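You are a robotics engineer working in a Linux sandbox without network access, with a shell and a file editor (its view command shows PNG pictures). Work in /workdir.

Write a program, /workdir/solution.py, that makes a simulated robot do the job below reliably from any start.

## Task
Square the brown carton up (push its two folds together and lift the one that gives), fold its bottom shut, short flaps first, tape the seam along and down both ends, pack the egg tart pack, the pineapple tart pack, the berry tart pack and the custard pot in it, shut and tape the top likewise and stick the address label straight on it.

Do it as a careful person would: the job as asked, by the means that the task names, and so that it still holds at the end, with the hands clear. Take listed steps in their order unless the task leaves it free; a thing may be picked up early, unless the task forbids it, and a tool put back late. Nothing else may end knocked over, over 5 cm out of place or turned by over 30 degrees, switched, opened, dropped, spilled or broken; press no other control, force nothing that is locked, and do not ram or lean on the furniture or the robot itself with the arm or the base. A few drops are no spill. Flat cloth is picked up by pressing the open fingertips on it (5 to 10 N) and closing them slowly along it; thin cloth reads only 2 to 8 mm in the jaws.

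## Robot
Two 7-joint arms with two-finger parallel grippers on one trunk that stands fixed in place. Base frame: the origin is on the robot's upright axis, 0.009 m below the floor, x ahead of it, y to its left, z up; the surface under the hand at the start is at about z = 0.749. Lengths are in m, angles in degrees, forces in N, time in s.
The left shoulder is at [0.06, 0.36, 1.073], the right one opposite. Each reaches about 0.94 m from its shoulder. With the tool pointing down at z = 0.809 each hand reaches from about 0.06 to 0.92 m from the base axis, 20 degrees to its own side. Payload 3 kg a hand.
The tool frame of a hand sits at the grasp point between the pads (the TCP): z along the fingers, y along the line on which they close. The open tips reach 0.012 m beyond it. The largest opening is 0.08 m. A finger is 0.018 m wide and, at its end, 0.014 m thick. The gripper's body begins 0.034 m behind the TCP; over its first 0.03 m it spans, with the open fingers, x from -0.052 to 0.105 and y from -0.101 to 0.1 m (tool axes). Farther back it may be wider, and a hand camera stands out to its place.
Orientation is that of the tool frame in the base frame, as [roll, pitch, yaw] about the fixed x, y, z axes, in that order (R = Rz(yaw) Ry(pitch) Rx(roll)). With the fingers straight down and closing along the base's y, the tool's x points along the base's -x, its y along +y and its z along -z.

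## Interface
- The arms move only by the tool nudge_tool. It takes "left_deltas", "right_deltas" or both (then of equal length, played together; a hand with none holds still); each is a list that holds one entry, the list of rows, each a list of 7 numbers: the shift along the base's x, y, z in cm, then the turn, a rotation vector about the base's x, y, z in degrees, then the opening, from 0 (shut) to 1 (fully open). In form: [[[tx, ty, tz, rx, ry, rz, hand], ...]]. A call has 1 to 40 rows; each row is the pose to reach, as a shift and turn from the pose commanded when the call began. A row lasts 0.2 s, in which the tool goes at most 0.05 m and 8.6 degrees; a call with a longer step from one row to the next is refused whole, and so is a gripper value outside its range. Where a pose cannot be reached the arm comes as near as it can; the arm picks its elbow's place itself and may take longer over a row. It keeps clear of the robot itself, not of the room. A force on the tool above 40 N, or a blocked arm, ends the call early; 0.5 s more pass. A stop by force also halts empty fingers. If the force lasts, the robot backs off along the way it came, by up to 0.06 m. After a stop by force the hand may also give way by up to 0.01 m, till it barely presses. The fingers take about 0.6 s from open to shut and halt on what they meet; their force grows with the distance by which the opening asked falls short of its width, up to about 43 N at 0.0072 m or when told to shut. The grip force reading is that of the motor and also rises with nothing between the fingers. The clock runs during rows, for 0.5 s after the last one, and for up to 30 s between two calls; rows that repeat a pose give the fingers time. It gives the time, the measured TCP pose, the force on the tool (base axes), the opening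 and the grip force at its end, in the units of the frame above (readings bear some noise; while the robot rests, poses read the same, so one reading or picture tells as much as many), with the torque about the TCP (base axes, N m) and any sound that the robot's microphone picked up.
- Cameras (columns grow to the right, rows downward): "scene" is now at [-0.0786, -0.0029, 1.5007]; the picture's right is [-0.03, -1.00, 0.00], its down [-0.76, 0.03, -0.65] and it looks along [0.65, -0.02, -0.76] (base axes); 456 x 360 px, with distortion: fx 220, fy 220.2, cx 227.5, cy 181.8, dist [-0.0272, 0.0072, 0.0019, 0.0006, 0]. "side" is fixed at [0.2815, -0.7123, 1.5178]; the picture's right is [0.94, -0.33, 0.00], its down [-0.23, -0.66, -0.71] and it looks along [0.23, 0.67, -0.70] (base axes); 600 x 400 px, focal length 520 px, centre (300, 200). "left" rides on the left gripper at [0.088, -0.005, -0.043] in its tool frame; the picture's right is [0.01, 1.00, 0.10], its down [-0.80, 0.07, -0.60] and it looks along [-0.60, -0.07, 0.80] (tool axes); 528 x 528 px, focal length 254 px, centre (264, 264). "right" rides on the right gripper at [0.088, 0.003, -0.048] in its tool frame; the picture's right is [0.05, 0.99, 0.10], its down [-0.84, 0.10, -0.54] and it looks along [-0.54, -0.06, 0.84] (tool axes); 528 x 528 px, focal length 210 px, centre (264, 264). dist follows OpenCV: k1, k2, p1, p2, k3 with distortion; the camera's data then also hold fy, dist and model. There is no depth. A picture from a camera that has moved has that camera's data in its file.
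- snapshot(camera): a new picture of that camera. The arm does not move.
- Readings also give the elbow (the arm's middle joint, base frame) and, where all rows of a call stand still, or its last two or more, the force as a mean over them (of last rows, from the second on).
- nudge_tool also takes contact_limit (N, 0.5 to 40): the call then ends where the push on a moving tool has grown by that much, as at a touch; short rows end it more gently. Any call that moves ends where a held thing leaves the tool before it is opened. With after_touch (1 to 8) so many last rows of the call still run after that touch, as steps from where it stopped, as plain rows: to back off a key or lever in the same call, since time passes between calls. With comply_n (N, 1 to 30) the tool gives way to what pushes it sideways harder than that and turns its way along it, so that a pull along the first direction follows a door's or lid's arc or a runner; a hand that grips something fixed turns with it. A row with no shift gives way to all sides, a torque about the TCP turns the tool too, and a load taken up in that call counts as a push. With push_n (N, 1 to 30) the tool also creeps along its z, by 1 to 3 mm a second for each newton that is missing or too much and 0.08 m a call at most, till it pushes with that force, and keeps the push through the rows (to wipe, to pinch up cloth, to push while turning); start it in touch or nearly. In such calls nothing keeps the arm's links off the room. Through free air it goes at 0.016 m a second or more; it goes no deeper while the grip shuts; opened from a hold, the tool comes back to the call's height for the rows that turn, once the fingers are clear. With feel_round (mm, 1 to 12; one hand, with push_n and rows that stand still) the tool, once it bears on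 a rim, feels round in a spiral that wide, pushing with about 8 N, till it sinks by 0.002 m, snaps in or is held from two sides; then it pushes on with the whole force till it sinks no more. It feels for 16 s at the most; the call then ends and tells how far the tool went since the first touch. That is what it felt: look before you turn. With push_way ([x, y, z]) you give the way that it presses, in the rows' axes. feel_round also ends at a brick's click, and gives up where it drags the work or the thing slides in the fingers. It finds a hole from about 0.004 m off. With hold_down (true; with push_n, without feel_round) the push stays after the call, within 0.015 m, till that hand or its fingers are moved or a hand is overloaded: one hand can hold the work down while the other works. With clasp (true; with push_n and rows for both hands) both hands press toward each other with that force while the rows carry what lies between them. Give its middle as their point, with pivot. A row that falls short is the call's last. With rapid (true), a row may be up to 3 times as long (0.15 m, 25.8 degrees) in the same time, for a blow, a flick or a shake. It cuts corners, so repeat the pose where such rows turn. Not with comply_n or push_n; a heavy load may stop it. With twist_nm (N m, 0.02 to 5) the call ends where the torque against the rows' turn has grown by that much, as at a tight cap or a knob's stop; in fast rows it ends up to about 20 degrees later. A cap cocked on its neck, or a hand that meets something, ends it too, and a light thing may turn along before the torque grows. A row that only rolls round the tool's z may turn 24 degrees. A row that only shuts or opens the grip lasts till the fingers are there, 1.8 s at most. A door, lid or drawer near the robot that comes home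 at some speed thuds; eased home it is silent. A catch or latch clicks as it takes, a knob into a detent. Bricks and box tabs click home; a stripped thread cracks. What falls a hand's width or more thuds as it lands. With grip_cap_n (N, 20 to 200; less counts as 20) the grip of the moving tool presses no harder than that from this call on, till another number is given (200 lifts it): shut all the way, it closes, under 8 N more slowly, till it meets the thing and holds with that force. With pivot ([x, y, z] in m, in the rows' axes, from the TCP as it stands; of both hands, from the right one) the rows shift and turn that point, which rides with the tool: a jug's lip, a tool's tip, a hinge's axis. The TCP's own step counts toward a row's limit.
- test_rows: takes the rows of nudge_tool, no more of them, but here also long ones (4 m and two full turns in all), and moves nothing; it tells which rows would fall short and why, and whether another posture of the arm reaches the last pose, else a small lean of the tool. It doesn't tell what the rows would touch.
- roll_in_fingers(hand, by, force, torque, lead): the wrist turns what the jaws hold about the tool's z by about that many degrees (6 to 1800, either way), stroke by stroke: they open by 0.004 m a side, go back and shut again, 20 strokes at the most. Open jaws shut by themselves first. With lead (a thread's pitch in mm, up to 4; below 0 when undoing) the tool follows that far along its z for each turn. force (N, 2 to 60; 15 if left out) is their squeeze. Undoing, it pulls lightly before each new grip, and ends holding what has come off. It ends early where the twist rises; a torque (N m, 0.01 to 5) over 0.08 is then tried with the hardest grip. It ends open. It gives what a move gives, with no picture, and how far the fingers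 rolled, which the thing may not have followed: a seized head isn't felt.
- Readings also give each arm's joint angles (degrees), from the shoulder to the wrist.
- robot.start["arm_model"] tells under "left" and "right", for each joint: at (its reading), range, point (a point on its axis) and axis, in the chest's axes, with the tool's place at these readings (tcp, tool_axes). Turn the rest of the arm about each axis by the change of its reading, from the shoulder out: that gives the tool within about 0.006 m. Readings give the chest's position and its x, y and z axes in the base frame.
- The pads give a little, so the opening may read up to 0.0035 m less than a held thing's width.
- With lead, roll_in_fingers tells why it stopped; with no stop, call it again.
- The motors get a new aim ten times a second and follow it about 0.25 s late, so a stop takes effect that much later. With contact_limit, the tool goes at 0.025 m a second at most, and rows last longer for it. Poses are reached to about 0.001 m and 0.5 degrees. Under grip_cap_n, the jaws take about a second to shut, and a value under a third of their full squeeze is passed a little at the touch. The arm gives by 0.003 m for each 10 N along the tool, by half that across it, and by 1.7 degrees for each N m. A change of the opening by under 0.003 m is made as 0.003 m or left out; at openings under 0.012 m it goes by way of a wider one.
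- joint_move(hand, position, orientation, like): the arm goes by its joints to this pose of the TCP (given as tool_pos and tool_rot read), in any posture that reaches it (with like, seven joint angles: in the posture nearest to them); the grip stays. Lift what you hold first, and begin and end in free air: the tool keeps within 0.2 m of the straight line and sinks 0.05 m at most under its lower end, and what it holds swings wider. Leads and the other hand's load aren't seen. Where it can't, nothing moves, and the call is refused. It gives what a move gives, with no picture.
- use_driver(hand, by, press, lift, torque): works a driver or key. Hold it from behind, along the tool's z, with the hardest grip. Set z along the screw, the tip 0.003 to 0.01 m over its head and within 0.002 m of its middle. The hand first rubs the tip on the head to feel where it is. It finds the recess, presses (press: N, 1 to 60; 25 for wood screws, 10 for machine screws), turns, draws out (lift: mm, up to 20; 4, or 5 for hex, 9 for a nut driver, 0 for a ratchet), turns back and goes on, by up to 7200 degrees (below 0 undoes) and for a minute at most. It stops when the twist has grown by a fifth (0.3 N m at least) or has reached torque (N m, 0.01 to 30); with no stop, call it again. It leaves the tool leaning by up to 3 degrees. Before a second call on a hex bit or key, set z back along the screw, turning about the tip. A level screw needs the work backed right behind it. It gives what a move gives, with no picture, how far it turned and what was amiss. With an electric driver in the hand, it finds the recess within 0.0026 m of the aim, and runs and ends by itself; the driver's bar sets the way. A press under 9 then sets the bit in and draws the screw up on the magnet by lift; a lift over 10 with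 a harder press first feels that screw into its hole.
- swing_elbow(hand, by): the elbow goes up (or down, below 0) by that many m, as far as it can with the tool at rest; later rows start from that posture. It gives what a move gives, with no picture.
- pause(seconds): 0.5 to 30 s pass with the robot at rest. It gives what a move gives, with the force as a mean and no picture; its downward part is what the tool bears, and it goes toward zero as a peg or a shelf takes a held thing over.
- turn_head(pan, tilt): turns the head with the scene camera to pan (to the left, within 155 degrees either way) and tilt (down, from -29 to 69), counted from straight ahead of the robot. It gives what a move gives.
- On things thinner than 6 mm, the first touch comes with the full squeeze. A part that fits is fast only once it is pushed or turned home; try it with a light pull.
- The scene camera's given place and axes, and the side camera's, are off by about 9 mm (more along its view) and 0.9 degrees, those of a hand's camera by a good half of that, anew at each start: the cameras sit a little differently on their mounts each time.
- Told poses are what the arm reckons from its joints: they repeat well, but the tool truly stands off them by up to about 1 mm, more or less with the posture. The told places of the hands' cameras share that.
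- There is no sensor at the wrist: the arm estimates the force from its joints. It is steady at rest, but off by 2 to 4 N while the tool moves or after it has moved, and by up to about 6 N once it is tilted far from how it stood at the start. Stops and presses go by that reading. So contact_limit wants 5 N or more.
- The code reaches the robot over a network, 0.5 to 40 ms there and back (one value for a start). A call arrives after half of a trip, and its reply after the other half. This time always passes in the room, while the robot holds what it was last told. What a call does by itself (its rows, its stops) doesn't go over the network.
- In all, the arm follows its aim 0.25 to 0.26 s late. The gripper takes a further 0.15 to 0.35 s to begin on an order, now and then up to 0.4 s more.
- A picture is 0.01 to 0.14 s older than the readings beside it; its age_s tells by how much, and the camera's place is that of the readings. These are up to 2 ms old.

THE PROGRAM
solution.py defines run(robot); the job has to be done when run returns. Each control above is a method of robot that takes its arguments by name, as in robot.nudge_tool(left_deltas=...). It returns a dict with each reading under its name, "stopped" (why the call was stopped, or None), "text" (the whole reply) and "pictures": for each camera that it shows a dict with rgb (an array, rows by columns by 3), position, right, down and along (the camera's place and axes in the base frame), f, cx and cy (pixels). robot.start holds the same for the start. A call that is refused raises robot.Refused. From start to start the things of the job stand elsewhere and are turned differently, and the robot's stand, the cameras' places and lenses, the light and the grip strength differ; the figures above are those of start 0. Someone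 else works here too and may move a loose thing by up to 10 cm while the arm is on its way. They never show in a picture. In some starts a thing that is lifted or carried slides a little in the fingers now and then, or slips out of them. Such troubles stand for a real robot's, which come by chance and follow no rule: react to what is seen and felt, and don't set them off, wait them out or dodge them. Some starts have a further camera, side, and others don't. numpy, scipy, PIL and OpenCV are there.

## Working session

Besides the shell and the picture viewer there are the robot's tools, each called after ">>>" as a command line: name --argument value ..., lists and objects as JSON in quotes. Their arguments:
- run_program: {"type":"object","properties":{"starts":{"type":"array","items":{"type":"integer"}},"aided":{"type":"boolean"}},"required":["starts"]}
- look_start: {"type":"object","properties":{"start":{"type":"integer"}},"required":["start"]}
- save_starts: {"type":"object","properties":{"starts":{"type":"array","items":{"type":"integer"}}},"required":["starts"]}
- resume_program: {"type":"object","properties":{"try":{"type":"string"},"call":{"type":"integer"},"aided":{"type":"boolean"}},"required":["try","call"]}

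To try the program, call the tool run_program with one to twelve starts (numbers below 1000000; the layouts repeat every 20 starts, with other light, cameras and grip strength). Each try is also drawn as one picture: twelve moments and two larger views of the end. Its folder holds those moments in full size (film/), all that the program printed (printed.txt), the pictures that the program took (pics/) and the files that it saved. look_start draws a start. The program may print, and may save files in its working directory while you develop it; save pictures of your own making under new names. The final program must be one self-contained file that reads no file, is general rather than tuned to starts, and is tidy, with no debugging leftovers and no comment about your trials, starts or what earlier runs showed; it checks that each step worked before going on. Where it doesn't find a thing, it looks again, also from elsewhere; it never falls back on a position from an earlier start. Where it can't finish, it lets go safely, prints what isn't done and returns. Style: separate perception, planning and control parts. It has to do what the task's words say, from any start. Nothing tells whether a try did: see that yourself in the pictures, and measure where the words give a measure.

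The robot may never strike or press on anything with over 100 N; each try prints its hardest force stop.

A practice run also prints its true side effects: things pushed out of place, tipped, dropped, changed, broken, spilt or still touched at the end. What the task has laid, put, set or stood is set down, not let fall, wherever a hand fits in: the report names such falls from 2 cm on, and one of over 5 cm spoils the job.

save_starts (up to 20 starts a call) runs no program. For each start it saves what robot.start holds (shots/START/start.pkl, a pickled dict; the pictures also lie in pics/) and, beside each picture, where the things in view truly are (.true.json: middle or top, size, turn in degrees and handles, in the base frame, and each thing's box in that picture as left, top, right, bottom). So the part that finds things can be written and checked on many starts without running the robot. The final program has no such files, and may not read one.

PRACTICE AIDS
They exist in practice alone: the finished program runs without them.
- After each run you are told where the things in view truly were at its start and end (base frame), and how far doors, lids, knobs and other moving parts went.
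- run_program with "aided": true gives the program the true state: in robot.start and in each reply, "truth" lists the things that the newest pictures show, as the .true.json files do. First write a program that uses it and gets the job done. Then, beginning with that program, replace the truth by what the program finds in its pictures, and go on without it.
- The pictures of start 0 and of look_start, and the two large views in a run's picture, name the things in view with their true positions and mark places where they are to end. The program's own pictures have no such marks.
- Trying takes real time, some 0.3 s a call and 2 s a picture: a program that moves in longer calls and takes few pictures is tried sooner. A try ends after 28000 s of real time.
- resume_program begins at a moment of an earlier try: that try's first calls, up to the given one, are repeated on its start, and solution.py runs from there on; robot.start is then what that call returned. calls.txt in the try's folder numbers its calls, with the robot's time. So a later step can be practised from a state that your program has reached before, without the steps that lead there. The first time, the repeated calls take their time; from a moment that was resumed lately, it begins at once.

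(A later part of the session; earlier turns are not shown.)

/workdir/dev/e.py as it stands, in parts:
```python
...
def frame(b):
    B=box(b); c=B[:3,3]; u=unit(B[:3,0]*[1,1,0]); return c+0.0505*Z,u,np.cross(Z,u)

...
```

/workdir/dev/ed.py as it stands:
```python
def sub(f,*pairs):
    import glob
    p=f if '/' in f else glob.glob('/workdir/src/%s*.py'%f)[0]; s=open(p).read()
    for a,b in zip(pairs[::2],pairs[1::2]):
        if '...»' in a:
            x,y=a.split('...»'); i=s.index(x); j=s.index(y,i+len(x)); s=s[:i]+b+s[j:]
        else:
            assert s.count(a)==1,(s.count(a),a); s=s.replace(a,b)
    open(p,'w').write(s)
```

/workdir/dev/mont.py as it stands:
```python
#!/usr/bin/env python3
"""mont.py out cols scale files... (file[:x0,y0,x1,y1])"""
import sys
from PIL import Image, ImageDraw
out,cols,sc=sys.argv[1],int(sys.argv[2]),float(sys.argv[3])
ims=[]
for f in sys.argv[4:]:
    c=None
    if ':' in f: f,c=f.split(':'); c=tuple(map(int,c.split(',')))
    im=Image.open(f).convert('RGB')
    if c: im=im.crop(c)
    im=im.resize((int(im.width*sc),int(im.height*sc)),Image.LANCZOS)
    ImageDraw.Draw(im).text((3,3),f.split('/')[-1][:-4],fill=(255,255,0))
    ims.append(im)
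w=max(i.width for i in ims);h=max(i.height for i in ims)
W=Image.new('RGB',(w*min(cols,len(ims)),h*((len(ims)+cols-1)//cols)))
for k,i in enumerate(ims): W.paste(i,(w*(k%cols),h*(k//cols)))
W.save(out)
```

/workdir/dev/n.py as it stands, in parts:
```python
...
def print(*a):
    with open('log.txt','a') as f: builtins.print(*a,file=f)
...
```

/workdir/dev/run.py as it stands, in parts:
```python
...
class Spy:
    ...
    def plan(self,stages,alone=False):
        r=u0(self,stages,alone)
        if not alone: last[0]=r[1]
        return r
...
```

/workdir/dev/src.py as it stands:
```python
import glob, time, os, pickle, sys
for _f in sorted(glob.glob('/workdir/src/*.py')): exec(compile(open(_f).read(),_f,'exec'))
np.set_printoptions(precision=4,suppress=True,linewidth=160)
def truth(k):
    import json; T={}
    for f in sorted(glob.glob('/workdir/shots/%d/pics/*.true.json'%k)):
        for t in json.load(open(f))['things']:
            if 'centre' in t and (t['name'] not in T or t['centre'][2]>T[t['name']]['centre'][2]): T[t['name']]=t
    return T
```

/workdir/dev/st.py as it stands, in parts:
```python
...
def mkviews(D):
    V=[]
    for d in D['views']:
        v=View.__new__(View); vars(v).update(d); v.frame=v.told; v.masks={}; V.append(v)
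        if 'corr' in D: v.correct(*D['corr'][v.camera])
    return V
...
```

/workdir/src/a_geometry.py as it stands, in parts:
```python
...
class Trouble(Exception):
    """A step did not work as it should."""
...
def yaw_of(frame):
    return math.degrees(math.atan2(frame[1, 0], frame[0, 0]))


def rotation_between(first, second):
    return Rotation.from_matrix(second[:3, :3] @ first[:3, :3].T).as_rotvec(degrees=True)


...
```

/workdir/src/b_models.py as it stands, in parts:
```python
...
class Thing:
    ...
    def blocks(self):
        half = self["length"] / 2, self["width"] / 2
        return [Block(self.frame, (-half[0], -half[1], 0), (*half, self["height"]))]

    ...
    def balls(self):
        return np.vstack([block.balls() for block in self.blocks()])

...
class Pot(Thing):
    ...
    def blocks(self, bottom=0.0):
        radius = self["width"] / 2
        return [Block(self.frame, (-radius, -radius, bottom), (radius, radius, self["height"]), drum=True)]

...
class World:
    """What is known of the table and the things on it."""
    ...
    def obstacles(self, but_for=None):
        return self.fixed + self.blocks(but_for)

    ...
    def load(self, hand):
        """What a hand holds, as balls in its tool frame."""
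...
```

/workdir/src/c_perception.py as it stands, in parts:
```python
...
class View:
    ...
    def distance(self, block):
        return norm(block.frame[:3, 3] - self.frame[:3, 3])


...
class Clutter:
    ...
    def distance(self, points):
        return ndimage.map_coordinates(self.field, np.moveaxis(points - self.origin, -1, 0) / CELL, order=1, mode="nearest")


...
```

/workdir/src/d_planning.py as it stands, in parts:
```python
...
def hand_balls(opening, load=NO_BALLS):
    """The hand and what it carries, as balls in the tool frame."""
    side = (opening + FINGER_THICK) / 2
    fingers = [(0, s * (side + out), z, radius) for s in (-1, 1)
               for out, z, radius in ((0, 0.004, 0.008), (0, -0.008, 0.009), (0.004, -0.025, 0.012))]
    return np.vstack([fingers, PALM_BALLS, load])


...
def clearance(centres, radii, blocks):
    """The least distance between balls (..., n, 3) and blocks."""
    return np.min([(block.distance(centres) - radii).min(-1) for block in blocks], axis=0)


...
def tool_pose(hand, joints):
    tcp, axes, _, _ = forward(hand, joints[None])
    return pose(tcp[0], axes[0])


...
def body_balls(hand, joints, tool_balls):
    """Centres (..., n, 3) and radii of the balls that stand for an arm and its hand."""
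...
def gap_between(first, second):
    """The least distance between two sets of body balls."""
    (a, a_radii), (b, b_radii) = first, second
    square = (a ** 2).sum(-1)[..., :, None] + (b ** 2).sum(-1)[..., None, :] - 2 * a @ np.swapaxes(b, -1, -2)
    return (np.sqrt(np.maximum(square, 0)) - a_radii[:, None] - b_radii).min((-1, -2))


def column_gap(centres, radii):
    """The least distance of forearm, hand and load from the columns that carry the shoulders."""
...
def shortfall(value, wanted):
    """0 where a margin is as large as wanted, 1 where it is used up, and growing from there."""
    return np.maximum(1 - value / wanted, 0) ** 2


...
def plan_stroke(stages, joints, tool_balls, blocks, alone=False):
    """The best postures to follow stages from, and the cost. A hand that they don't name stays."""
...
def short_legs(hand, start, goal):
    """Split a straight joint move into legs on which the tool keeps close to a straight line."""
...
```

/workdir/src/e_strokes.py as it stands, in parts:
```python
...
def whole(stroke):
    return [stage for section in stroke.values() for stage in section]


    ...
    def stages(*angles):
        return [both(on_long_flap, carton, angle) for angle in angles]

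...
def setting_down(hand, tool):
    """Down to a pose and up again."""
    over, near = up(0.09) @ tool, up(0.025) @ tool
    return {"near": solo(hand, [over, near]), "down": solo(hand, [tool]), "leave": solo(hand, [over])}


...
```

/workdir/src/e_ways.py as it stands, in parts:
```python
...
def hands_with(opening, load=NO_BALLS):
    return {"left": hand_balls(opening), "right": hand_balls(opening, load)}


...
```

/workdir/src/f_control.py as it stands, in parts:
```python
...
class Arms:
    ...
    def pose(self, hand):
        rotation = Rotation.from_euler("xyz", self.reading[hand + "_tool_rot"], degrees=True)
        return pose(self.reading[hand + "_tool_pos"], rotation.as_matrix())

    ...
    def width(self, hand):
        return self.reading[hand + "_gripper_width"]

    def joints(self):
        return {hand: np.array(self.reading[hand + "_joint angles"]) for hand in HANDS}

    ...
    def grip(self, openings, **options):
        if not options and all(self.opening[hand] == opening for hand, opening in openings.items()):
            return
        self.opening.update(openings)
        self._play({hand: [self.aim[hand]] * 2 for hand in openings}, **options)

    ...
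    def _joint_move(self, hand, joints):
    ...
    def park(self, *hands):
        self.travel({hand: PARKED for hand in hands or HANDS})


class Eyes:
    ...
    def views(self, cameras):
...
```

```bash
cd /workdir && for k in 20 21 22 23 24 25; do echo "--- $k"; grep "!!\|! \|slid\|out of reach\|stopped\|reach cost" runs/069_start$k/log.txt | grep -v "(right hand): touch" | sed "s/ [a-z]\{2,3\}-\?[0-9]\+//g; s/, /,/g" | cut -c1-230; done
```

```text
--- 20
 reach cost 0.60
 still#86 flat cart 0.74 off 7 err -0.4,-0.4,-0.6 ! NO
 reach cost 0.56
  .129 touch(*[down]) L[0,-2,0] w55.0  !{'stopped': 'row 5 (left hand): touch'}
  ! refused joint_move it found no way there; nothing moved right [37.3,-18.3,-50.3,166.4,121.3,-1.1,29.2] [ 12. -28. -12. 141.  68.  16.  33.]
  ! refused joint_move it found no way there; nothing moved right [1.5,-27.4,-17.8,136.3,54.8,43.9,-6.9] [ 40. -18. -54. 166. 124.  -1.  25.]
 still#344 carton 0.83 off 7 err 0.2,1.1,0.2 ! NO
  ! refused joint_move it found no way there; nothing moved left [-8.1,-37.9,0.1,134.9,0.2,83.0,-10.0] [ 32. -11.   2. 124.   0.  67. -29.]
  ! refused joint_move it found no way there; nothing moved left [11.9,-24.3,1.3,129.2,0.4,75.1,-19.4] [ 32. -11.   2. 124.   0.  67. -29.]
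  ! refused joint_move it found no way there; nothing moved left [21.6,-17.9,2.0,126.6,0.5,71.0,-24.3] [ 32. -11.   2. 124.   0.  67. -29.]
  .347 eyes.locate(thing) L[1,0,0] w80.0 !{'left hand out of reach,appr': 'row 4 (row 4: the arm would meet the other arm; short by 0.024 m and 4.0 degrees)'}
!! Trouble: a move was cut short (out of reach).
  ! refused joint_move it found no way there; nothing moved left [25.7,-13.1,5.7,124.7,1.3,68.4,-28.5] [ 32. -11.   2. 124.   0.  67. -29.]
  .349 views = eyes.locate(world.carton) L[0,0,0] w80.0 !{'left hand out of reach,appr': 'row 1 (row 1: the arm would meet the other arm; short by 0.025 m and 4.0 degrees)'}
!! Trouble: a move was cut short (out of reach).
  ! refused joint_move it found no way there; nothing moved left [25.7,-13.1,5.7,124.7,1.3,68.4,-28.5] [ 32. -11.   2. 124.   0.  67. -29.]
  .351 views = eyes.locate(world.carton) L[0,0,0] w80.0 !{'left hand out of reach,appr': 'row 1 (row 1: the arm would meet the other arm; short by 0.025 m and 4.0 degrees)'}
!! Trouble: a move was cut short (out of reach).
!!! gave up 3 attempts have failed
--- 21
  .57 touch(*[down]) R[3,0,-6] w22.1  !{'stopped': 'row 5 (right hand): the force on the tool passed its limit at 40 N (the readings are from after the stop)','stops so far': '1,the hardest at 40 N'}
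  ! refused joint_move it found no way there; nothing moved right [62.5,-38.6,-96.8,146.2,142.9,-21.0,-35.4] [ 34. -27. -62. 136.  95.  -8. -26.]
  ! refused joint_move it found no way there; nothing moved right [30.2,-25.3,-59.7,137.6,91.1,-6.0,-21.2] [  5. -16. -28. 127.  47.   4. -17.]
 reach cost 0.56
  ! refused joint_move it found no way there; nothing moved right [27.1,-36.3,-49.4,139.8,74.9,32.4,-26.5] [  64.  -37. -100.  145.  151.  -20.  -44.]
  ~slid egg tart  [-0. -0. -6.] tilt 1 (0)
 see#317 egg tart  r 0.49 moved 0 err 2.0,0.2,-2.1 ! FAILED
  ! refused joint_move it found no way there; nothing moved left [-7.9,-38.0,0.0,135.0,-0.2,83.0,-9.8] [ 26.  -9.   9. 122.   2.  67. -29.]
  ! refused joint_move it found no way there; nothing moved left [8.6,-23.7,4.7,128.8,0.7,74.7,-19.3] [ 26.  -9.   9. 122.   2.  67. -29.]
  .319 eyes.locate(expected,PLACE + meas L[0,2,2] w80.0 !{'left hand out of reach,appr': 'row 6 (row 6: the arm would meet the other arm; short by 0.006 m and 1.0 degrees)','stops so far': '1,the hardest at 40 N'}
!! Trouble: a move was cut short (out of reach).
  ! refused joint_move it found no way there; nothing moved left [18.2,-12.4,12.7,124.3,2.9,68.0,-27.9] [ 26.  -9.   9. 122.   2.  67. -29.]
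  .321 views = eyes.locate(world.carton) L[-1,2,1] w80.0 !{'left hand out of reach,appr': 'row 1 (row 1: the arm would meet the other arm; short by 0.017 m and 3.0 degrees)','stops so far': '1,the hardest at 40 N'}
!! Trouble: a move was cut short (out of reach).
  ! refused joint_move it found no way there; nothing moved left [18.3,-12.3,12.8,124.2,2.9,68.0,-27.8] [ 26.  -9.   9. 122.   2.  67. -29.]
  .323 views = eyes.locate(world.carton) L[-1,2,1] w80.0 !{'left hand out of reach,appr': 'row 1 (row 1: the arm would meet the other arm; short by 0.017 m and 3.0 degrees)','stops so far': '1,the hardest at 40 N'}
!! Trouble: a move was cut short (out of reach).
!!! gave up 3 attempts have failed
--- 22
  ~slid egg tart  [ 0. -1. -6.] tilt 6 (12)
  ! refused joint_move it found no way there; nothing moved left [-8.3,-38.0,0.4,135.0,0.1,82.8,-10.2] [ 25.  -9.  10. 122.   2.  66. -29.]
  ! refused joint_move it found no way there; nothing moved left [7.9,-23.5,5.5,128.8,0.9,74.4,-19.7] [ 25.  -9.  10. 122.   2.  66. -29.]
  .320 eyes.locate(expected,PLACE + meas L[1,0,1] w80.0 !{'left hand out of reach,appr': 'row 6 (row 6: the arm would meet the other arm; short by 0.009 m and 1.0 degrees)'}
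!! Trouble: a move was cut short (out of reach).
  ! refused joint_move it found no way there; nothing moved left [17.4,-12.5,13.4,124.5,3.1,67.8,-28.0] [ 25.  -9.  10. 122.   2.  66. -29.]
  .322 views = eyes.locate(world.carton) L[1,0,0] w80.0 !{'left hand out of reach,appr': 'row 1 (row 1: the arm would meet the other arm; short by 0.018 m and 3.0 degrees)'}
!! Trouble: a move was cut short (out of reach).
  ! refused joint_move it found no way there; nothing moved left [17.4,-12.5,13.4,124.5,3.1,67.8,-28.0] [ 25.  -9.  10. 122.   2.  66. -29.]
  .324 views = eyes.locate(world.carton) L[1,0,0] w80.0 !{'left hand out of reach,appr': 'row 1 (row 1: the arm would meet the other arm; short by 0.019 m and 3.0 degrees)'}
!! Trouble: a move was cut short (out of reach).
!!! gave up 3 attempts have failed
--- 23
  .54 touch(*[down]) L[0,2,1] w50.7  !{'stopped': 'row 5 (left hand): touch'}
  ! refused joint_move it found no way there; nothing moved right [-73.0,35.6,69.2,157.2,-56.9,70.0,8.0] [-97.  64.  94. 164. -78.  69.  16.]
  ! refused joint_move it found no way there; nothing moved right [-84.9,49.7,81.4,160.5,-67.2,69.3,11.8] [-97.  64.  94. 164. -78.  69.  16.]
  ~slid egg tart  [ 0. -0. -4.] tilt 5 (12)
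  ~slid pineapple [ 0.  1. -4.] tilt 5 (12)
  ~slid berry tar [ 0. -0. -4.] tilt 0 (4)
 reach cost 0.94
--- 24
  ! refused joint_move it found no way there; nothing moved left [-7.5,-38.2,-0.4,135.1,-0.2,82.8,-9.8] [ 39. -15.  -8. 139.   1.  54. -60.]
  ! refused joint_move it found no way there; nothing moved left [15.5,-26.3,-3.9,136.8,0.2,68.7,-35.1] [ 39. -15.  -8. 139.   1.  54. -60.]
  ! refused joint_move it found no way there; nothing moved left [15.5,-26.3,-3.9,136.8,0.2,68.7,-35.1] [ 27. -20.  -6. 138.   0.  61. -48.]
  .110 reach(whole()) L[0,0,0] w60.0  !{'left hand out of reach,appr': 'row 1 (row 1: the arm would meet the other arm; short by 0.018 m and 5.0 degrees)'}
!! Trouble: a move was cut short (out of reach).
  ! refused joint_move it found no way there; nothing moved left [15.9,-26.2,-3.9,137.1,0.4,68.1,-35.9] [ 40. -26.   0. 139.   0.  66. -23.]
  ! refused joint_move it found no way there; nothing moved left [15.9,-26.2,-3.9,137.1,0.4,68.1,-35.9] [ 28. -26.  -2. 138.   0.  67. -29.]
  .112 views = eyes.locate(world.carton) L[0,0,1] w60.0  !{'left hand out of reach,appr': 'row 1 (row 1: the arm would meet the other arm; short by 0.024 m and 2.0 degrees)'}
!! Trouble: a move was cut short (out of reach).
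  ! refused joint_move it found no way there; nothing moved left [15.9,-26.2,-3.8,137.1,0.5,68.1,-35.8] [ 40. -26.   0. 139.   0.  66. -23.]
  ! refused joint_move it found no way there; nothing moved left [15.9,-26.2,-3.8,137.1,0.5,68.1,-35.8] [ 28. -26.  -2. 138.   0.  67. -29.]
  .114 views = eyes.locate(world.carton) L[0,0,1] w60.0  !{'left hand out of reach,appr': 'row 1 (row 1: the arm would meet the other arm; short by 0.025 m and 2.0 degrees)'}
!! Trouble: a move was cut short (out of reach).
!!! gave up 3 attempts have failed
--- 25
  .54 touch(*[down]) L[1,0,0] w51.7  !{'stopped': 'row 5 (left hand): touch'}
  .68 reach(whole()) L[-1,-1,-1] w67.7 R[3,0,0] w0.0  !{'stopped': 'stopped (right hand): the held thing left the tool','stopped (right hand)': 'the held thing left the tool; the commanded pose is now the measured one'}
  ~slid tape gun [ -34.  -50. -112.] tilt 3 (11)
!! Trouble: the arm was stopped (stopped (right hand): the held thing left the tool; the commanded pose is now the measured one).
 see#78 tape gun lrs 0.45 moved 0 err 41.3,16.3,-32.5 ! FAILED
  ! refused joint_move it found no way there; nothing moved left [24.5,-30.3,1.0,153.7,0.4,56.5,-37.8] [ 55.  -2.  -9. 122.  -0.  59. -17.]
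  ! refused joint_move it found no way there; nothing moved left [40.1,-16.2,-4.3,138.1,-0.2,58.0,-27.3] [ 55.  -2.  -9. 122.  -0.  59. -17.]
  .80 eyes.locate(thing) L[0,18,0] w79.7  !{'left hand out of reach,appr': 'row 4 (row 4: the arm would meet the other arm; short by 0.02 m and 0.0 degrees)'}
!! Trouble: a move was cut short (out of reach).
 see#87 tape gun lrs 0.45 moved 0 err 41.3,16.3,-32.5 ! FAILED
  ! refused joint_move it found no way there; nothing moved left [52.4,-34.9,-27.3,153.9,-17.8,59.1,-24.3] [ 55.  -2.  -9. 122.  -0.  59. -17.]
  ! refused joint_move it found no way there; nothing moved left [51.6,-18.3,-16.3,138.3,-8.4,59.1,-21.2] [ 55.  -2.  -9. 122.  -0.  59. -17.]
  .89 eyes.locate(thing) L[1,12,-1] w79.7  !{'left hand out of reach,appr': 'row 4 (row 4: the arm would meet the other arm; short by 0.009 m and 0.0 degrees)'}
!! Trouble: a move was cut short (out of reach).
!!! gave up 3 attempts have failed
```

```bash
cd /workdir && dev/lg 069_start20 11 11 110 | head -12; grep -n -B7 -A3 "^  .129 " runs/069_start20/log.txt | cut -c1-100; dev/lg 069_start21 1 1 100| head -12; dev/lg 069_start25 1 1 100 | sed -n 10,20p
```

```text
== 11 pack item 1 of 4 @330 t541 (841s)
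 still#335 egg tart 0.57 off 5 err -0.5,3.2,0.1 
 .336 near R[-2,0,-1] w72.2 ktf-50 
 .337 expect(not touch(*[down],limit=10 R[-2,1,0] w72.2 
 .338 grip({hand: 0},grip_cap_n=200 if R[-1,1,2] w51.9 
 .339 leave R[-1,1,-3] w51.5 ktf-50 
 still#344 carton 0.83 off 7 err 0.2,1.1,0.2 ! NO
 ! refused joint_move it found no way there; nothing moved left [-8.1,-37.9,0.1,134.9,0.2,83.0,-10.0] [ 32. -1
 ! refused joint_move it found no way there; nothing moved left [11.9,-24.3,1.3,129.2,0.4,75.1,-19.4] [ 32. -1
 ! refused joint_move it found no way there; nothing moved left [21.6,-17.9,2.0,126.6,0.5,71.0,-24.3] [ 32. -1
 .347 eyes.locate(thing) L[1,0,0] w80.0 ktf-50 ftf-50 !{'left hand out of reach,appr': 'row 4 (row 4: the arm 
!! Trouble: a move was cut short (out of reach).
45-  .118 grip(openings) L[0, 1, -1] w72.2  
46- still#122 pineapple 0.97 off 1 err -0.3,0.8,0.6 
47-  .123 move([near], 0.12) L[-1, 0, -1] w72.2  
48-  .124 expect(not touch(*[down], limit=10 L[0, 1, -2] w72.2  
49-  .125 grip({hand: 0}, grip_cap_n=200 if  L[0, 0, -2] w56.2  
50-  .126 move([leave], 0.1) L[1, 0, -1] w55.0  
51-  .128 move([near], 0.1) L[0, 1, -2] w55.0  
52:  .129 touch(*[down]) L[0, -2, 0] w55.0  !{'stopped': 'row 5 (left hand): touch'}
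53-  .130 grip({hand: opening}) L[1, -2, -1] w71.8  
54-  .131 move([leave]) L[0, 0, -2] w71.8  
55- see#133 pineapple l 0.63 moved 1 err 0.2,-1.6,0.2 
== 1 square the carton up @43 t54 (81s)
 still#48 tape gun 0.72 off 0 err -0.6,0.4,0.1 
 .49 near R[1,1,-2] w49.9 
 .50 expect(not touch(*[down],limit=10 R[1,3,2] w49.9 
 .51 grip({hand: 0},grip_cap_n=200 if R[-1,1,2] w22.1 
 .52 leave R[0,3,-5] w22.1 
 .56 near R[2,2,-5] w22.1 
 .57 touch(*[down]) R[3,0,-6] w22.1 !{'stopped': 'row 5 (right hand): the force on the tool passed i
 .58 grip({hand: opening}) R[0,1,-1] w49.9 !{'stops so far': '1,the hardest at 40 N'}
 .59 leave]) R[2,0,-2] w49.9 !{'stops so far': '1,the hardest at 40 N'}
 see#61 tape gun r 0.62 moved 3 err -0.8,-0.6,-0.8 
 .62 grip(openings) L[-1,2,-1] w49.9 R[2,1,-2] w49.9 !{'stops so far': '1,the hardest at 40 N'}
 .56 leave]) L[1,1,-2] w67.7 
 see#58 egg tart l 0.64 moved 1 err -1.2,0.4,0.5 
 still#63 tape gun 0.76 off 1 err 0.1,0.5,-0.5 
 .64 near R[0,0,-2] w50.0 
 .65 expect(not touch(*[down],limit=10 R[1,-2,4] w50.0 
 .66 grip({hand: 0},grip_cap_n=200 if R[2,-3,0] w22.0 
 .67 leave R[0,0,-3] w22.0 
 .68 reach(whole()) L[-1,-1,-1] w67.7 R[3,0,0] w0.0 !{'stopped': 'stopped (right hand): the held thi
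 ~slid tape gun [ -34. -50. -112.] tilt 3 (11)
!! Trouble: the arm was stopped (stopped (right hand): the held thing left the tool; the commanded p
 .74 views = eyes.locate(world.carton) L[-1,1,0] w79.7 R[0,0,0] w79.9 
```

```bash
cd /workdir/dev && python3 -c "
from src import *
for k in (20,21,22,23,25):
    f=sorted(glob.glob('/workdir/runs/069_start%d/state_*.pkl'%k))[-1]
    job,n,T=pickle.load(open(f,'rb')); r=job.arms.reading
    print(k,[(T[t.name]['size'],round(t['width'],4)) for t in job.world.goods], r['right_grip_force'], r['right_gripper_width'])
    os.system('grep \"grip({hand: 0}, \" /workdir/runs/069_start%d/log.txt | grep -o \"w[0-9.]*\" | xargs'%k)
"; cd ..; python3 dev/mont.py v/a.png 2 1 runs/069_start20/film/$(ls runs/069_start20/film | tail -1) runs/069_start20/pics/$(ls runs/069_start20/pics | grep right.png | tail -1)
```

```text
w54.6 w21.8 w56.2 w21.8 w51.9
w22.1 w22.1 w53.1
w22.1 w57.6 w22.1 w51.0
w50.7 w22.1 w22.1 w54.3 w53.8 w54.3 w50.7 w22.1 w22.1
w51.7 w22.0
20 [([0.118, 0.06, 0.035], np.float64(0.0595)), ([0.118, 0.06, 0.035], np.float64(0.0595)), ([0.118, 0.06, 0.035], np.float64(0.0597)), ([0.057, 0.057, 0.057], np.float64(0.0567))] 16.5 0.0515
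21 [([0.109, 0.056, 0.035], np.float64(0.0548)), ([0.109, 0.056, 0.035], np.float64(0.0552)), ([0.109, 0.056, 0.035], np.float64(0.0551)), ([0.055, 0.055, 0.055], np.float64(0.0547))] 0.1 0.0499
22 [([0.109, 0.056, 0.035], np.float64(0.0556)), ([0.109, 0.056, 0.035], np.float64(0.0559)), ([0.109, 0.056, 0.035], np.float64(0.0455)), ([0.061, 0.061, 0.061], np.float64(0.0601))] 0.1 0.0499
23 [([0.112, 0.057, 0.032], np.float64(0.0562)), ([0.112, 0.057, 0.032], np.float64(0.0564)), ([0.112, 0.057, 0.032], np.float64(0.0562)), ([0.054, 0.054, 0.054], np.float64(0.0531))] 0.0 0.0501
25 [([0.112, 0.057, 0.036], np.float64(0.0555)), ([0.112, 0.057, 0.036], np.float64(0.0565)), ([0.112, 0.057, 0.036], np.float64(0.056)), ([0.055, 0.055, 0.055], np.float64(0.0546))] 0.1 0.0799
```

View /workdir/v/a.png

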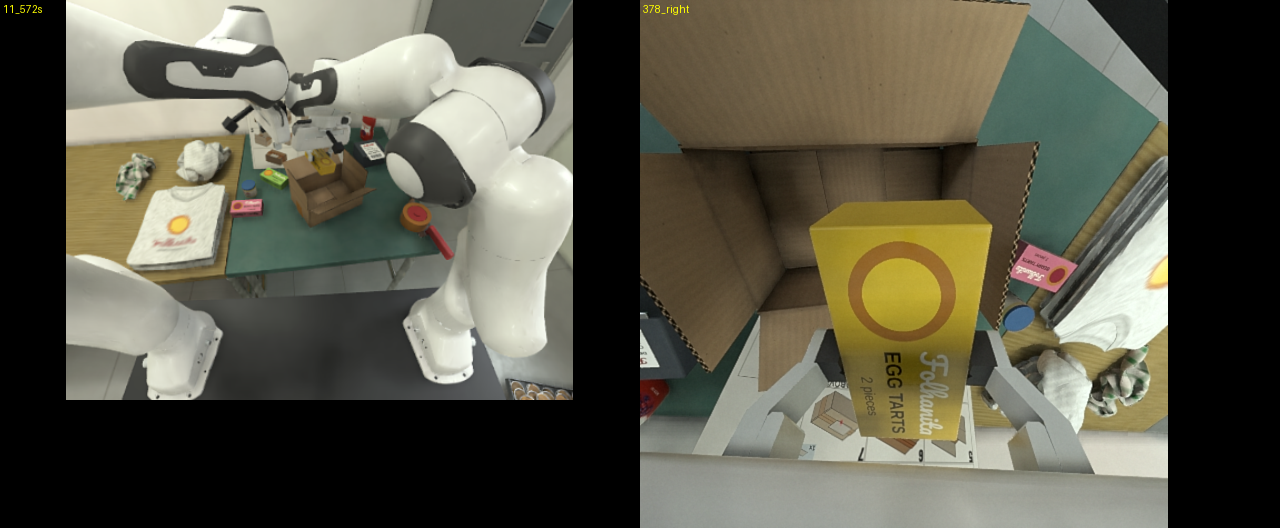

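```bash
cd /workdir/dev; python3 -c "
from src import *
for k in (20,21,22,24,25):
    job,n,T=pickle.load(open('/workdir/runs/069_start%d/state_99.pkl'%k,'rb')); A=job.arms; q=A.joints(); b=A.balls()
    (a,ar),(c,cr)=[body_balls(h,q[h],hand_balls(A.width(h))) for h in HANDS]
    D=norm(a[:,None]-c,axis=2)-ar[:,None]-cr
    idx=np.dstack(np.unravel_index(np.argsort(D.ravel())[:3],D.shape))[0]
    print(k,[(i,j,round(1000*D[i,j])) for i,j in idx.tolist()],q['right'],A.pose('left')[:3,3],A.pose('right')[:3,3])
"; cd ..; rm v/a.png; python3 dev/mont.py v/a.png 2 1 runs/069_start24/film/$(ls runs/069_start24/film | tail -1) runs/069_start25/film/$(ls runs/069_start25/film | tail -1)
```

```text
20 [(38, 40, 53), (38, 34, 64), (39, 40, 72)] [ 78.6  22.8 -53.6 107.8  31.   73.2 -15.5] [0.4719 0.105  1.1276] [ 0.5355 -0.0367  1.0001]
21 [(38, 40, 68), (39, 11, 85), (38, 34, 88)] [ 79.4  22.9 -54.7 109.3  19.7  69.7 -10.6] [0.4745 0.101  1.1231] [ 0.5518 -0.075   0.9929]
22 [(38, 40, 71), (39, 11, 87), (38, 11, 90)] [ 80.2  23.9 -56.  108.9  20.6  70.3 -10.6] [0.4755 0.1028 1.1224] [ 0.5529 -0.0757  0.9922]
24 [(15, 12, 25), (16, 12, 28), (38, 12, 31)] [ 89.4  58.5 -53.3  81.5  47.   75.3 -10.3] [0.4646 0.2701 1.1273] [0.4718 0.1813 0.8609]
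25 [(22, 40, -5), (21, 32, -3), (21, 31, 2)] [ 27.6 -18.4  12.1 143.5   5.9  53.7 -27.6] [0.4324 0.0158 1.0622] [ 0.3898 -0.0793  1.0374]
```

View /workdir/v/a.png

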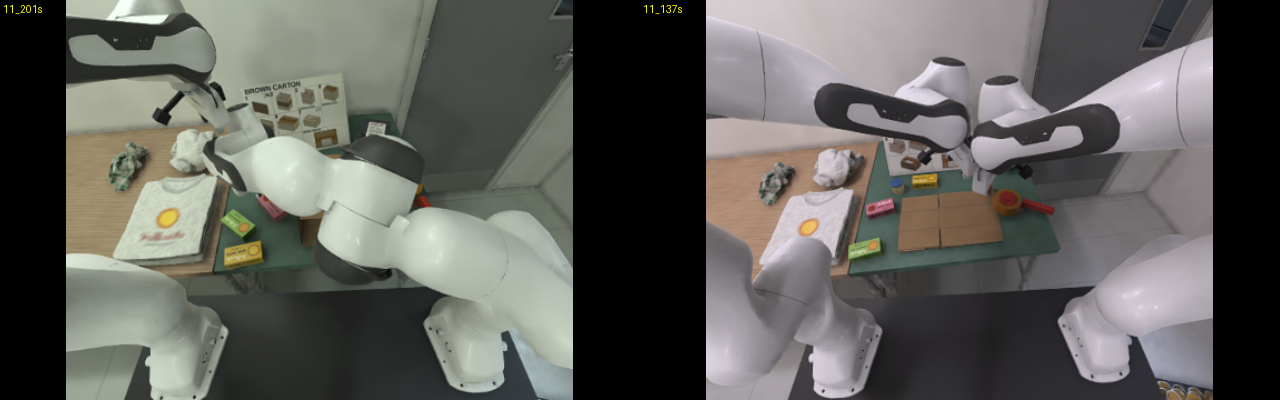

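```bash
cd /workdir && ls runs/069_start21/film runs/069_start21/pics | xargs | cut -c1-700; cd dev; python3 -c "
from src import *
for k,i in ((21,1),(21,2),(20,1),(20,2),(20,8),(22,1),(22,2),(23,1),(23,8)):
    job,n,T=pickle.load(open('/workdir/runs/069_start%d/state_%02d.pkl'%(k,i),'rb')); W=job.world; g=W.gun
    st=whole(setting_down('right',g.frame@GUN_GRIP)); q,c=plan_stroke(st,AT_REST,hands_with(.05),W.obstacles(g),True)
    print(k,i,g.frame[:3,3],round(yaw_of(g.frame)),q['right'].round(),round(c,2),'near edge',at(W.table.frame,-W.table.half[0],0,0)[0].round(3))
"
```

```text
runs/069_start21/film: 00_0s.png 01_33s.png 02_79s.png 03_104s.png 04_146s.png 05_179s.png 06_229s.png 07_298s.png 08_384s.png 09_419s.png 10_466s.png 11_519s.png runs/069_start21/pics: 000_left.json 000_left.png 000_right.json 000_right.png 000_scene.json 000_scene.png 000_side.json 000_side.png 006_scene.json 006_scene.png 009_left.json 009_left.png 013_left.json 013_left.png 016_left.json 016_left.png 020_left.json 020_left.png 023_left.json 023_left.png 027_left.json 027_left.png 032_right.json 032_right.png 035_right.json 035_right.png 039_right.json 039_right.png 042_right.json 042_right.png 046_right.json 046_right.png 049_right.json 049_right.png 058_right.json 058_right.png 074_righ
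21 1 [ 0.5323 -0.3968  0.7426] 12 [ 12.   7. -13. 148. 109.   7.  61.] 0.2 near edge 0.286
21 2 [ 0.3906 -0.4809  0.7426] 29 [  63.  -37. -100.  145.  151.  -20.  -44.] 0.5 near edge 0.286
20 1 [ 0.5481 -0.3266  0.749 ] -4 [ -93.   47.   82.  153. -111.   38.  -98.] 0.23 near edge 0.27
20 2 [ 0.3904 -0.42    0.749 ] 15 [ 40. -19. -54. 166. 124.  -2.  25.] 0.36 near edge 0.27
20 8 [ 0.3915 -0.4199  0.749 ] 14 [ 40. -19. -54. 165. 125.  -2.  25.] 0.34 near edge 0.27
22 1 [ 0.5203 -0.3693  0.7407] 52 [-20.   7.  11. 148.  66.  25.  58.] 0.11 near edge 0.263
22 2 [ 0.4914 -0.4597  0.7407] 45 [-31.   5.   9. 150.  63.  28.  55.] 0.1 near edge 0.263
23 1 [ 0.5562 -0.4108  0.7384] 46 [-14.  11.   1. 142.  65.  26.  61.] 0.1 near edge 0.312
23 8 [ 0.552  -0.4601  0.7384] 44 [-24.  12.   5. 141.  61.  27.  61.] 0.1 near edge 0.312
```

```bash
cd /workdir/dev && python3 - <<'E'
from ed import sub
sub('d','''def plan_route(hand, start, goal, tool_balls, other_arm, blocks):...»    def leg_is_free''',
'''def arms_gap(joints, tool_balls):
    return gap_between(*(body_balls(hand, joints[hand], tool_balls[hand]) for hand in HANDS))


def plan_route(hand, start, goal, tool_balls, other_arm, blocks, caution):
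    """Postures that lead from start to goal in straight joint moves, or None.

    They keep margins from the things, the columns and the other arm; only close to its ends a route may be as tight
    as these are. A caution under 1 lessens the margins.
    """
    def room(joints):
        body = body_balls(hand, joints, tool_balls)
        return np.column_stack([clearance(*body, blocks + ROBOT_BLOCKS), column_gap(*body), gap_between(body, other_arm)])

    def free(joints):
        tight = [room_there - 0.003 + 0.001 * caution ** 2 * abs(joints - end).max(1, keepdims=True)
                 for end, room_there in zip(ends, room_at_ends)]
        return (room(joints) >= np.minimum(np.minimum(*tight), caution * np.array([0.035, 0.035, 0.1]))).all(1)

''')
sub('f','''    def plan(self, stages, alone=False):...»    def _joint_move''',
'''    def plan(self, stages, alone=False):
        return plan_stroke(stages, self.joints(), self.balls(), self.world.obstacles(), alone)

    def _routes(self, goals, caution):
        """Routes for a list of (hand, posture), one arm after the other, or None."""
        joints, balls, routes = self.joints(), self.balls(), []
        least_gap = min(0.1 * caution, arms_gap(joints, balls), arms_gap({**joints, **dict(goals)}, balls)) - 0.005
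        for hand, goal in goals:
            start, joints[hand] = joints[hand], goal
            other_arm = body_balls(OTHER[hand], joints[OTHER[hand]], balls[OTHER[hand]])
            route = (arms_gap(joints, balls) > least_gap
                     and plan_route(hand, start, goal, balls[hand], other_arm, self.world.obstacles(), caution))
            if not route:
                return None
            routes.append((hand, route))
        return routes

    def travel(self, goals):
        """Bring arms to postures ({hand: joints}) through free air; the one that is in the other's way goes first."""
        orders = sorted(itertools.permutations(goals.items()),
                        key=lambda order: -arms_gap({**self.joints(), **dict(order[:1])}, self.balls()))
        orders += [((OTHER[order[0][0]], PARKED), *order) for order in orders]
        routes = next(filter(None, (self._routes(order, caution) for caution in (1, 0.5) for order in orders)), None)
        if routes is None:
            raise Trouble("no free way for the arm")
        for hand, route in routes:
            for via in route:
                for leg in short_legs(hand, self.joints()[hand], via):
                    if abs(leg - self.joints()[hand]).max() > 2:
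                        self._joint_move(hand, leg)

''',
'''        """Go to each hand's first pose in the stages...»    def park''',
'''        """Go to each hand's first pose in the stages, in a posture from which the rest can be followed.

        A hand that has no part in them is parked.
        """
        goals, cost = self.plan(stages)
        if cost > 1:
            raise Trouble("the work is out of the arms' reach")
        self.travel({**AT_REST, **goals})

''')
sub('d','''A hand that they don't name stays."""''','''A hand that they don't name is parked."""''',
'(joints[hand][None, None], np.zeros(1))','(PARKED[None, None], np.zeros(1))',
'WIDEST = 0.08 ','AT_REST = dict.fromkeys(HANDS, PARKED)\nWIDEST = 0.08 ')
sub('e_w','AT_REST = dict.fromkeys(HANDS, PARKED)\n','',
'''                 + 0.5 * shortfall(clearance(cells[:, None] + centres, radii, world.obstacles(thing)[1:]), 0.05))''',
'''                 + 0.5 * shortfall(clearance(cells[:, None] + centres, radii, world.obstacles(thing)[1:]), 0.05)
                 + sum(shortfall(norm((cells - shoulder)[:, :2], axis=1) - 0.3, 0.15) for shoulder in SHOULDER.values()))''')
sub('f','''                    views += self.views([hand])
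                self.arms.park(hand)
''','''                    views += self.views([hand])
''')
E
cat st.py; python3 -c "
from src import *
print(tool_pose('left',PARKED))"
```

```text
from ptest import *
def state(k,i=1):
    if str(k)[0]=='d': return pickle.load(open('/workdir/v/dry_%s.pkl'%k[1:],'rb'))
    return pickle.load(open(sorted(glob.glob('/workdir/runs/%s/state_%02d.pkl'%(k if '_' in str(k) else '*_start%s'%k,i)))[-1],'rb'))[0]
def mkviews(D):
    V=[]
    for d in D['views']:
        v=View.__new__(View); vars(v).update(d); v.frame=v.told; v.masks={}; V.append(v)
        if 'corr' in D: v.correct(*D['corr'][v.camera])
    return V
def survey(k):
    D=pickle.load(open(sorted(glob.glob('/workdir/runs/*_start%s/survey_*.pkl'%k))[-1],'rb')); V=mkviews(D); M,spots=calibrate(V)
    for c in CAMERAS:
        W=white_balance([v for v in V if v.camera==c]); [v.correct(M[c],W) for v in V if v.camera==c]
    return V,spots,D['T']
def why(stages,balls,obs,now=AT_REST):
    g,c=plan_stroke(stages,now,balls,obs); out='%.2f'%c
    if g:
        rows=subdivide(stages,.04,10); B={}
        for h in g:
            Q,miss=follow(h,g[h][None],rows[h]); Q=Q[0]; m=np.minimum(Q-JOINT_LOW,JOINT_HIGH-Q); m[:,3]=np.minimum(Q[:,3]-35,2*(JOINT_HIGH[3]-Q[:,3])); i,j=np.unravel_index(m.argmin(),m.shape); B[h]=C,R=body_balls(h,Q,balls[h])
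            out+=' %s[j%d=%.0f@%d/%d link%.0f col%.0f miss%.0f]'%(h[0],j+1,Q[i,j],i,len(Q),1000*clearance(C[:,:15],R[:15],obs+ROBOT_BLOCKS).min(),1000*column_gap(C,R).min(),1000*miss[0])
        if len(B)>1: gp=gap_between(*B.values()); out+=' gap%.0f@%d'%(1000*gp.min(),gp.argmin())
    return out
[[-0.9994  0.0349  0.      0.4063]
 [ 0.0349  0.9994  0.      0.4087]
 [-0.      0.     -1.      1.2009]
 [ 0.      0.      0.      1.    ]]
```

```bash
cd /workdir/dev && cat > inhand.py <<'E'
from st import *
for f in sorted(glob.glob('/workdir/runs/06[789]_*/still_*.pkl')):
    D=pickle.load(open(f,'rb'))
    if not isinstance(D['thing'],Carton): continue
    O=D['others']; W=World(); V=mkviews(D)
    for i,t in enumerate(W.goods+[W.gun]):
        b=O[i]
        if b.frame[2,3]>.86:
            if i<3: t.measures=dict(zip(('length','width','height'),2*b.half))
            if i==3: t.measures={'width':2*b.half[0]}
            t.frame=b.frame@inv(t.blocks()[0].frame); others=[o for j,o in enumerate(O) if not (j==i or (i==4 and 4<=j<8))]
            out=f[14:-4]+' '+t.name[:3]
            own=min(V,key=lambda v:v.distance(b))
            for views in ([own],V):
                tw,s=fit(t,views,('x','z','pitch')+('y','roll')*(i==3)+('yaw',)*(i==4),others); d=inv(t.frame)@tw.frame
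                out+=' | %s %.2f %s %s'%(''.join(v.camera[0] for v in views),s,(1000*d[:3,3]).round(1),rotation_between(pose(),d).round(1))
            print(out.replace('  ',' '))
E
python3 inhand.py
```

```text
067_start13/still_0199 tap | r 0.47 [ 4.7  0.1 -10. ] [ 0.5 -7.2 -4.6] | lrs 0.67 [ 0.4 0. -2.3] [ 0. -0.5 -2. ]
067_start13/still_0304 egg | l 0.94 [-0.4 0. -1.9] [-0.  0.3 -0. ] | ls 0.93 [-0.4 0. -1.9] [ 0.  0.3 -0. ]
068_start13/still_0358 pin | l 0.78 [ 1.5 0. -4.6] [ 0. -1.8 -0. ] | ls 0.79 [ 1.5 0. -4.6] [-0. -1.8 0. ]
068_start13/still_0392 ber | l 0.80 [ 0.3 0. -2.6] [-0. -1.2 0. ] | ls 0.80 [ 0.3 -0. -2.6] [-0. -1.2 0. ]
068_start13/still_0423 cus | l 0.00 [-0. 0. 0.] [-0. -0. -0.] | ls 0.00 [-0. 0. 0.] [-0. -0. -0.]
068_start13/still_0451 cus | l 0.94 [-2.2 1.9 -3.4] [ 1.5 1.7 -0. ] | ls 0.94 [-2.2 1.9 -3.4] [ 1.5 1.7 -0. ]
068_start13/still_0523 tap | r 0.45 [ 6.1 0.3 -9.1] [ 1.1 -8.1 -4. ] | lrs 0.65 [ 1.1 0. -1.5] [ 0. -0.3 -2.3]
069_start20/still_0239 tap | r 0.50 [ 13.  -0.6 -18.7] [ 0.2 -15.8 -7. ] | lrs 0.40 [ 12.8 -0.8 -18.5] [ -0.1 -15.7 -7. ]
069_start20/still_0344 egg | r 0.70 [ -1.8  0. -11.1] [ 0. -2.2 0. ] | rs 0.68 [ -1.8 -0. -11.1] [ 0. -2.1 0. ]
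069_start21/still_0196 tap | r 0.40 [ 7.1  0.6 -14.9] [ 3.2 -5.5 -11. ] | lrs 0.49 [ 0.9 0. -1.5] [ 0.1 -1.4 -2.5]
069_start21/still_0303 egg | r 0.65 [-0.3 -0. -8.8] [-0. -1.8 0. ] | rs 0.69 [-0.3 0. -8.8] [-0. -1.9 0. ]
069_start22/still_0199 tap | r 0.58 [ 1. -0. -4.] [ 0. -1.5 -2.3] | lrs 0.59 [ 0.6 -0. -3.6] [-0. -0.8 -2.4]
069_start22/still_0304 egg | r 0.61 [ 0.5 0. -4. ] [ 0. -0.6 -0. ] | rs 0.63 [ 0.5 0. -4. ] [ 0. -0.7 -0. ]
069_start23/still_0205 tap | r 0.82 [ 0.9 -0. -1.6] [-0. -0.7 -2.2] | lrs 0.75 [ 0.9 -0. -1.6] [-0. -0.7 -2.2]
069_start23/still_0309 egg | l 0.81 [-1. -0. -2.7] [-0.  1.6 0. ] | ls 0.81 [-1. -0. -2.7] [-0.  1.6 0. ]
069_start23/still_0342 pin | l 0.81 [-1. -0. -3.] [-0. 2. 0.] | ls 0.82 [-1. 0. -3.] [-0.  1.9 0. ]
069_start23/still_0377 ber | l 0.88 [ 1. -0. -3.3] [-0. -1.5 0. ] | ls 0.89 [ 1.1 0. -3.3] [ 0. -1.5 0. ]
069_start23/still_0403 cus | l 0.83 [ 3. -2.4 -2.6] [-1.5 -2.1 0. ] | ls 0.83 [ 3. -2.4 -2.6] [-1.5 -2.1 0. ]
069_start23/still_0471 tap | r 0.69 [ 1.1 0. -1.1] [ 0. -0.5 -1.7] | lrs 0.66 [ 1. -0. -1.] [-0. -0.4 -1.8]
```

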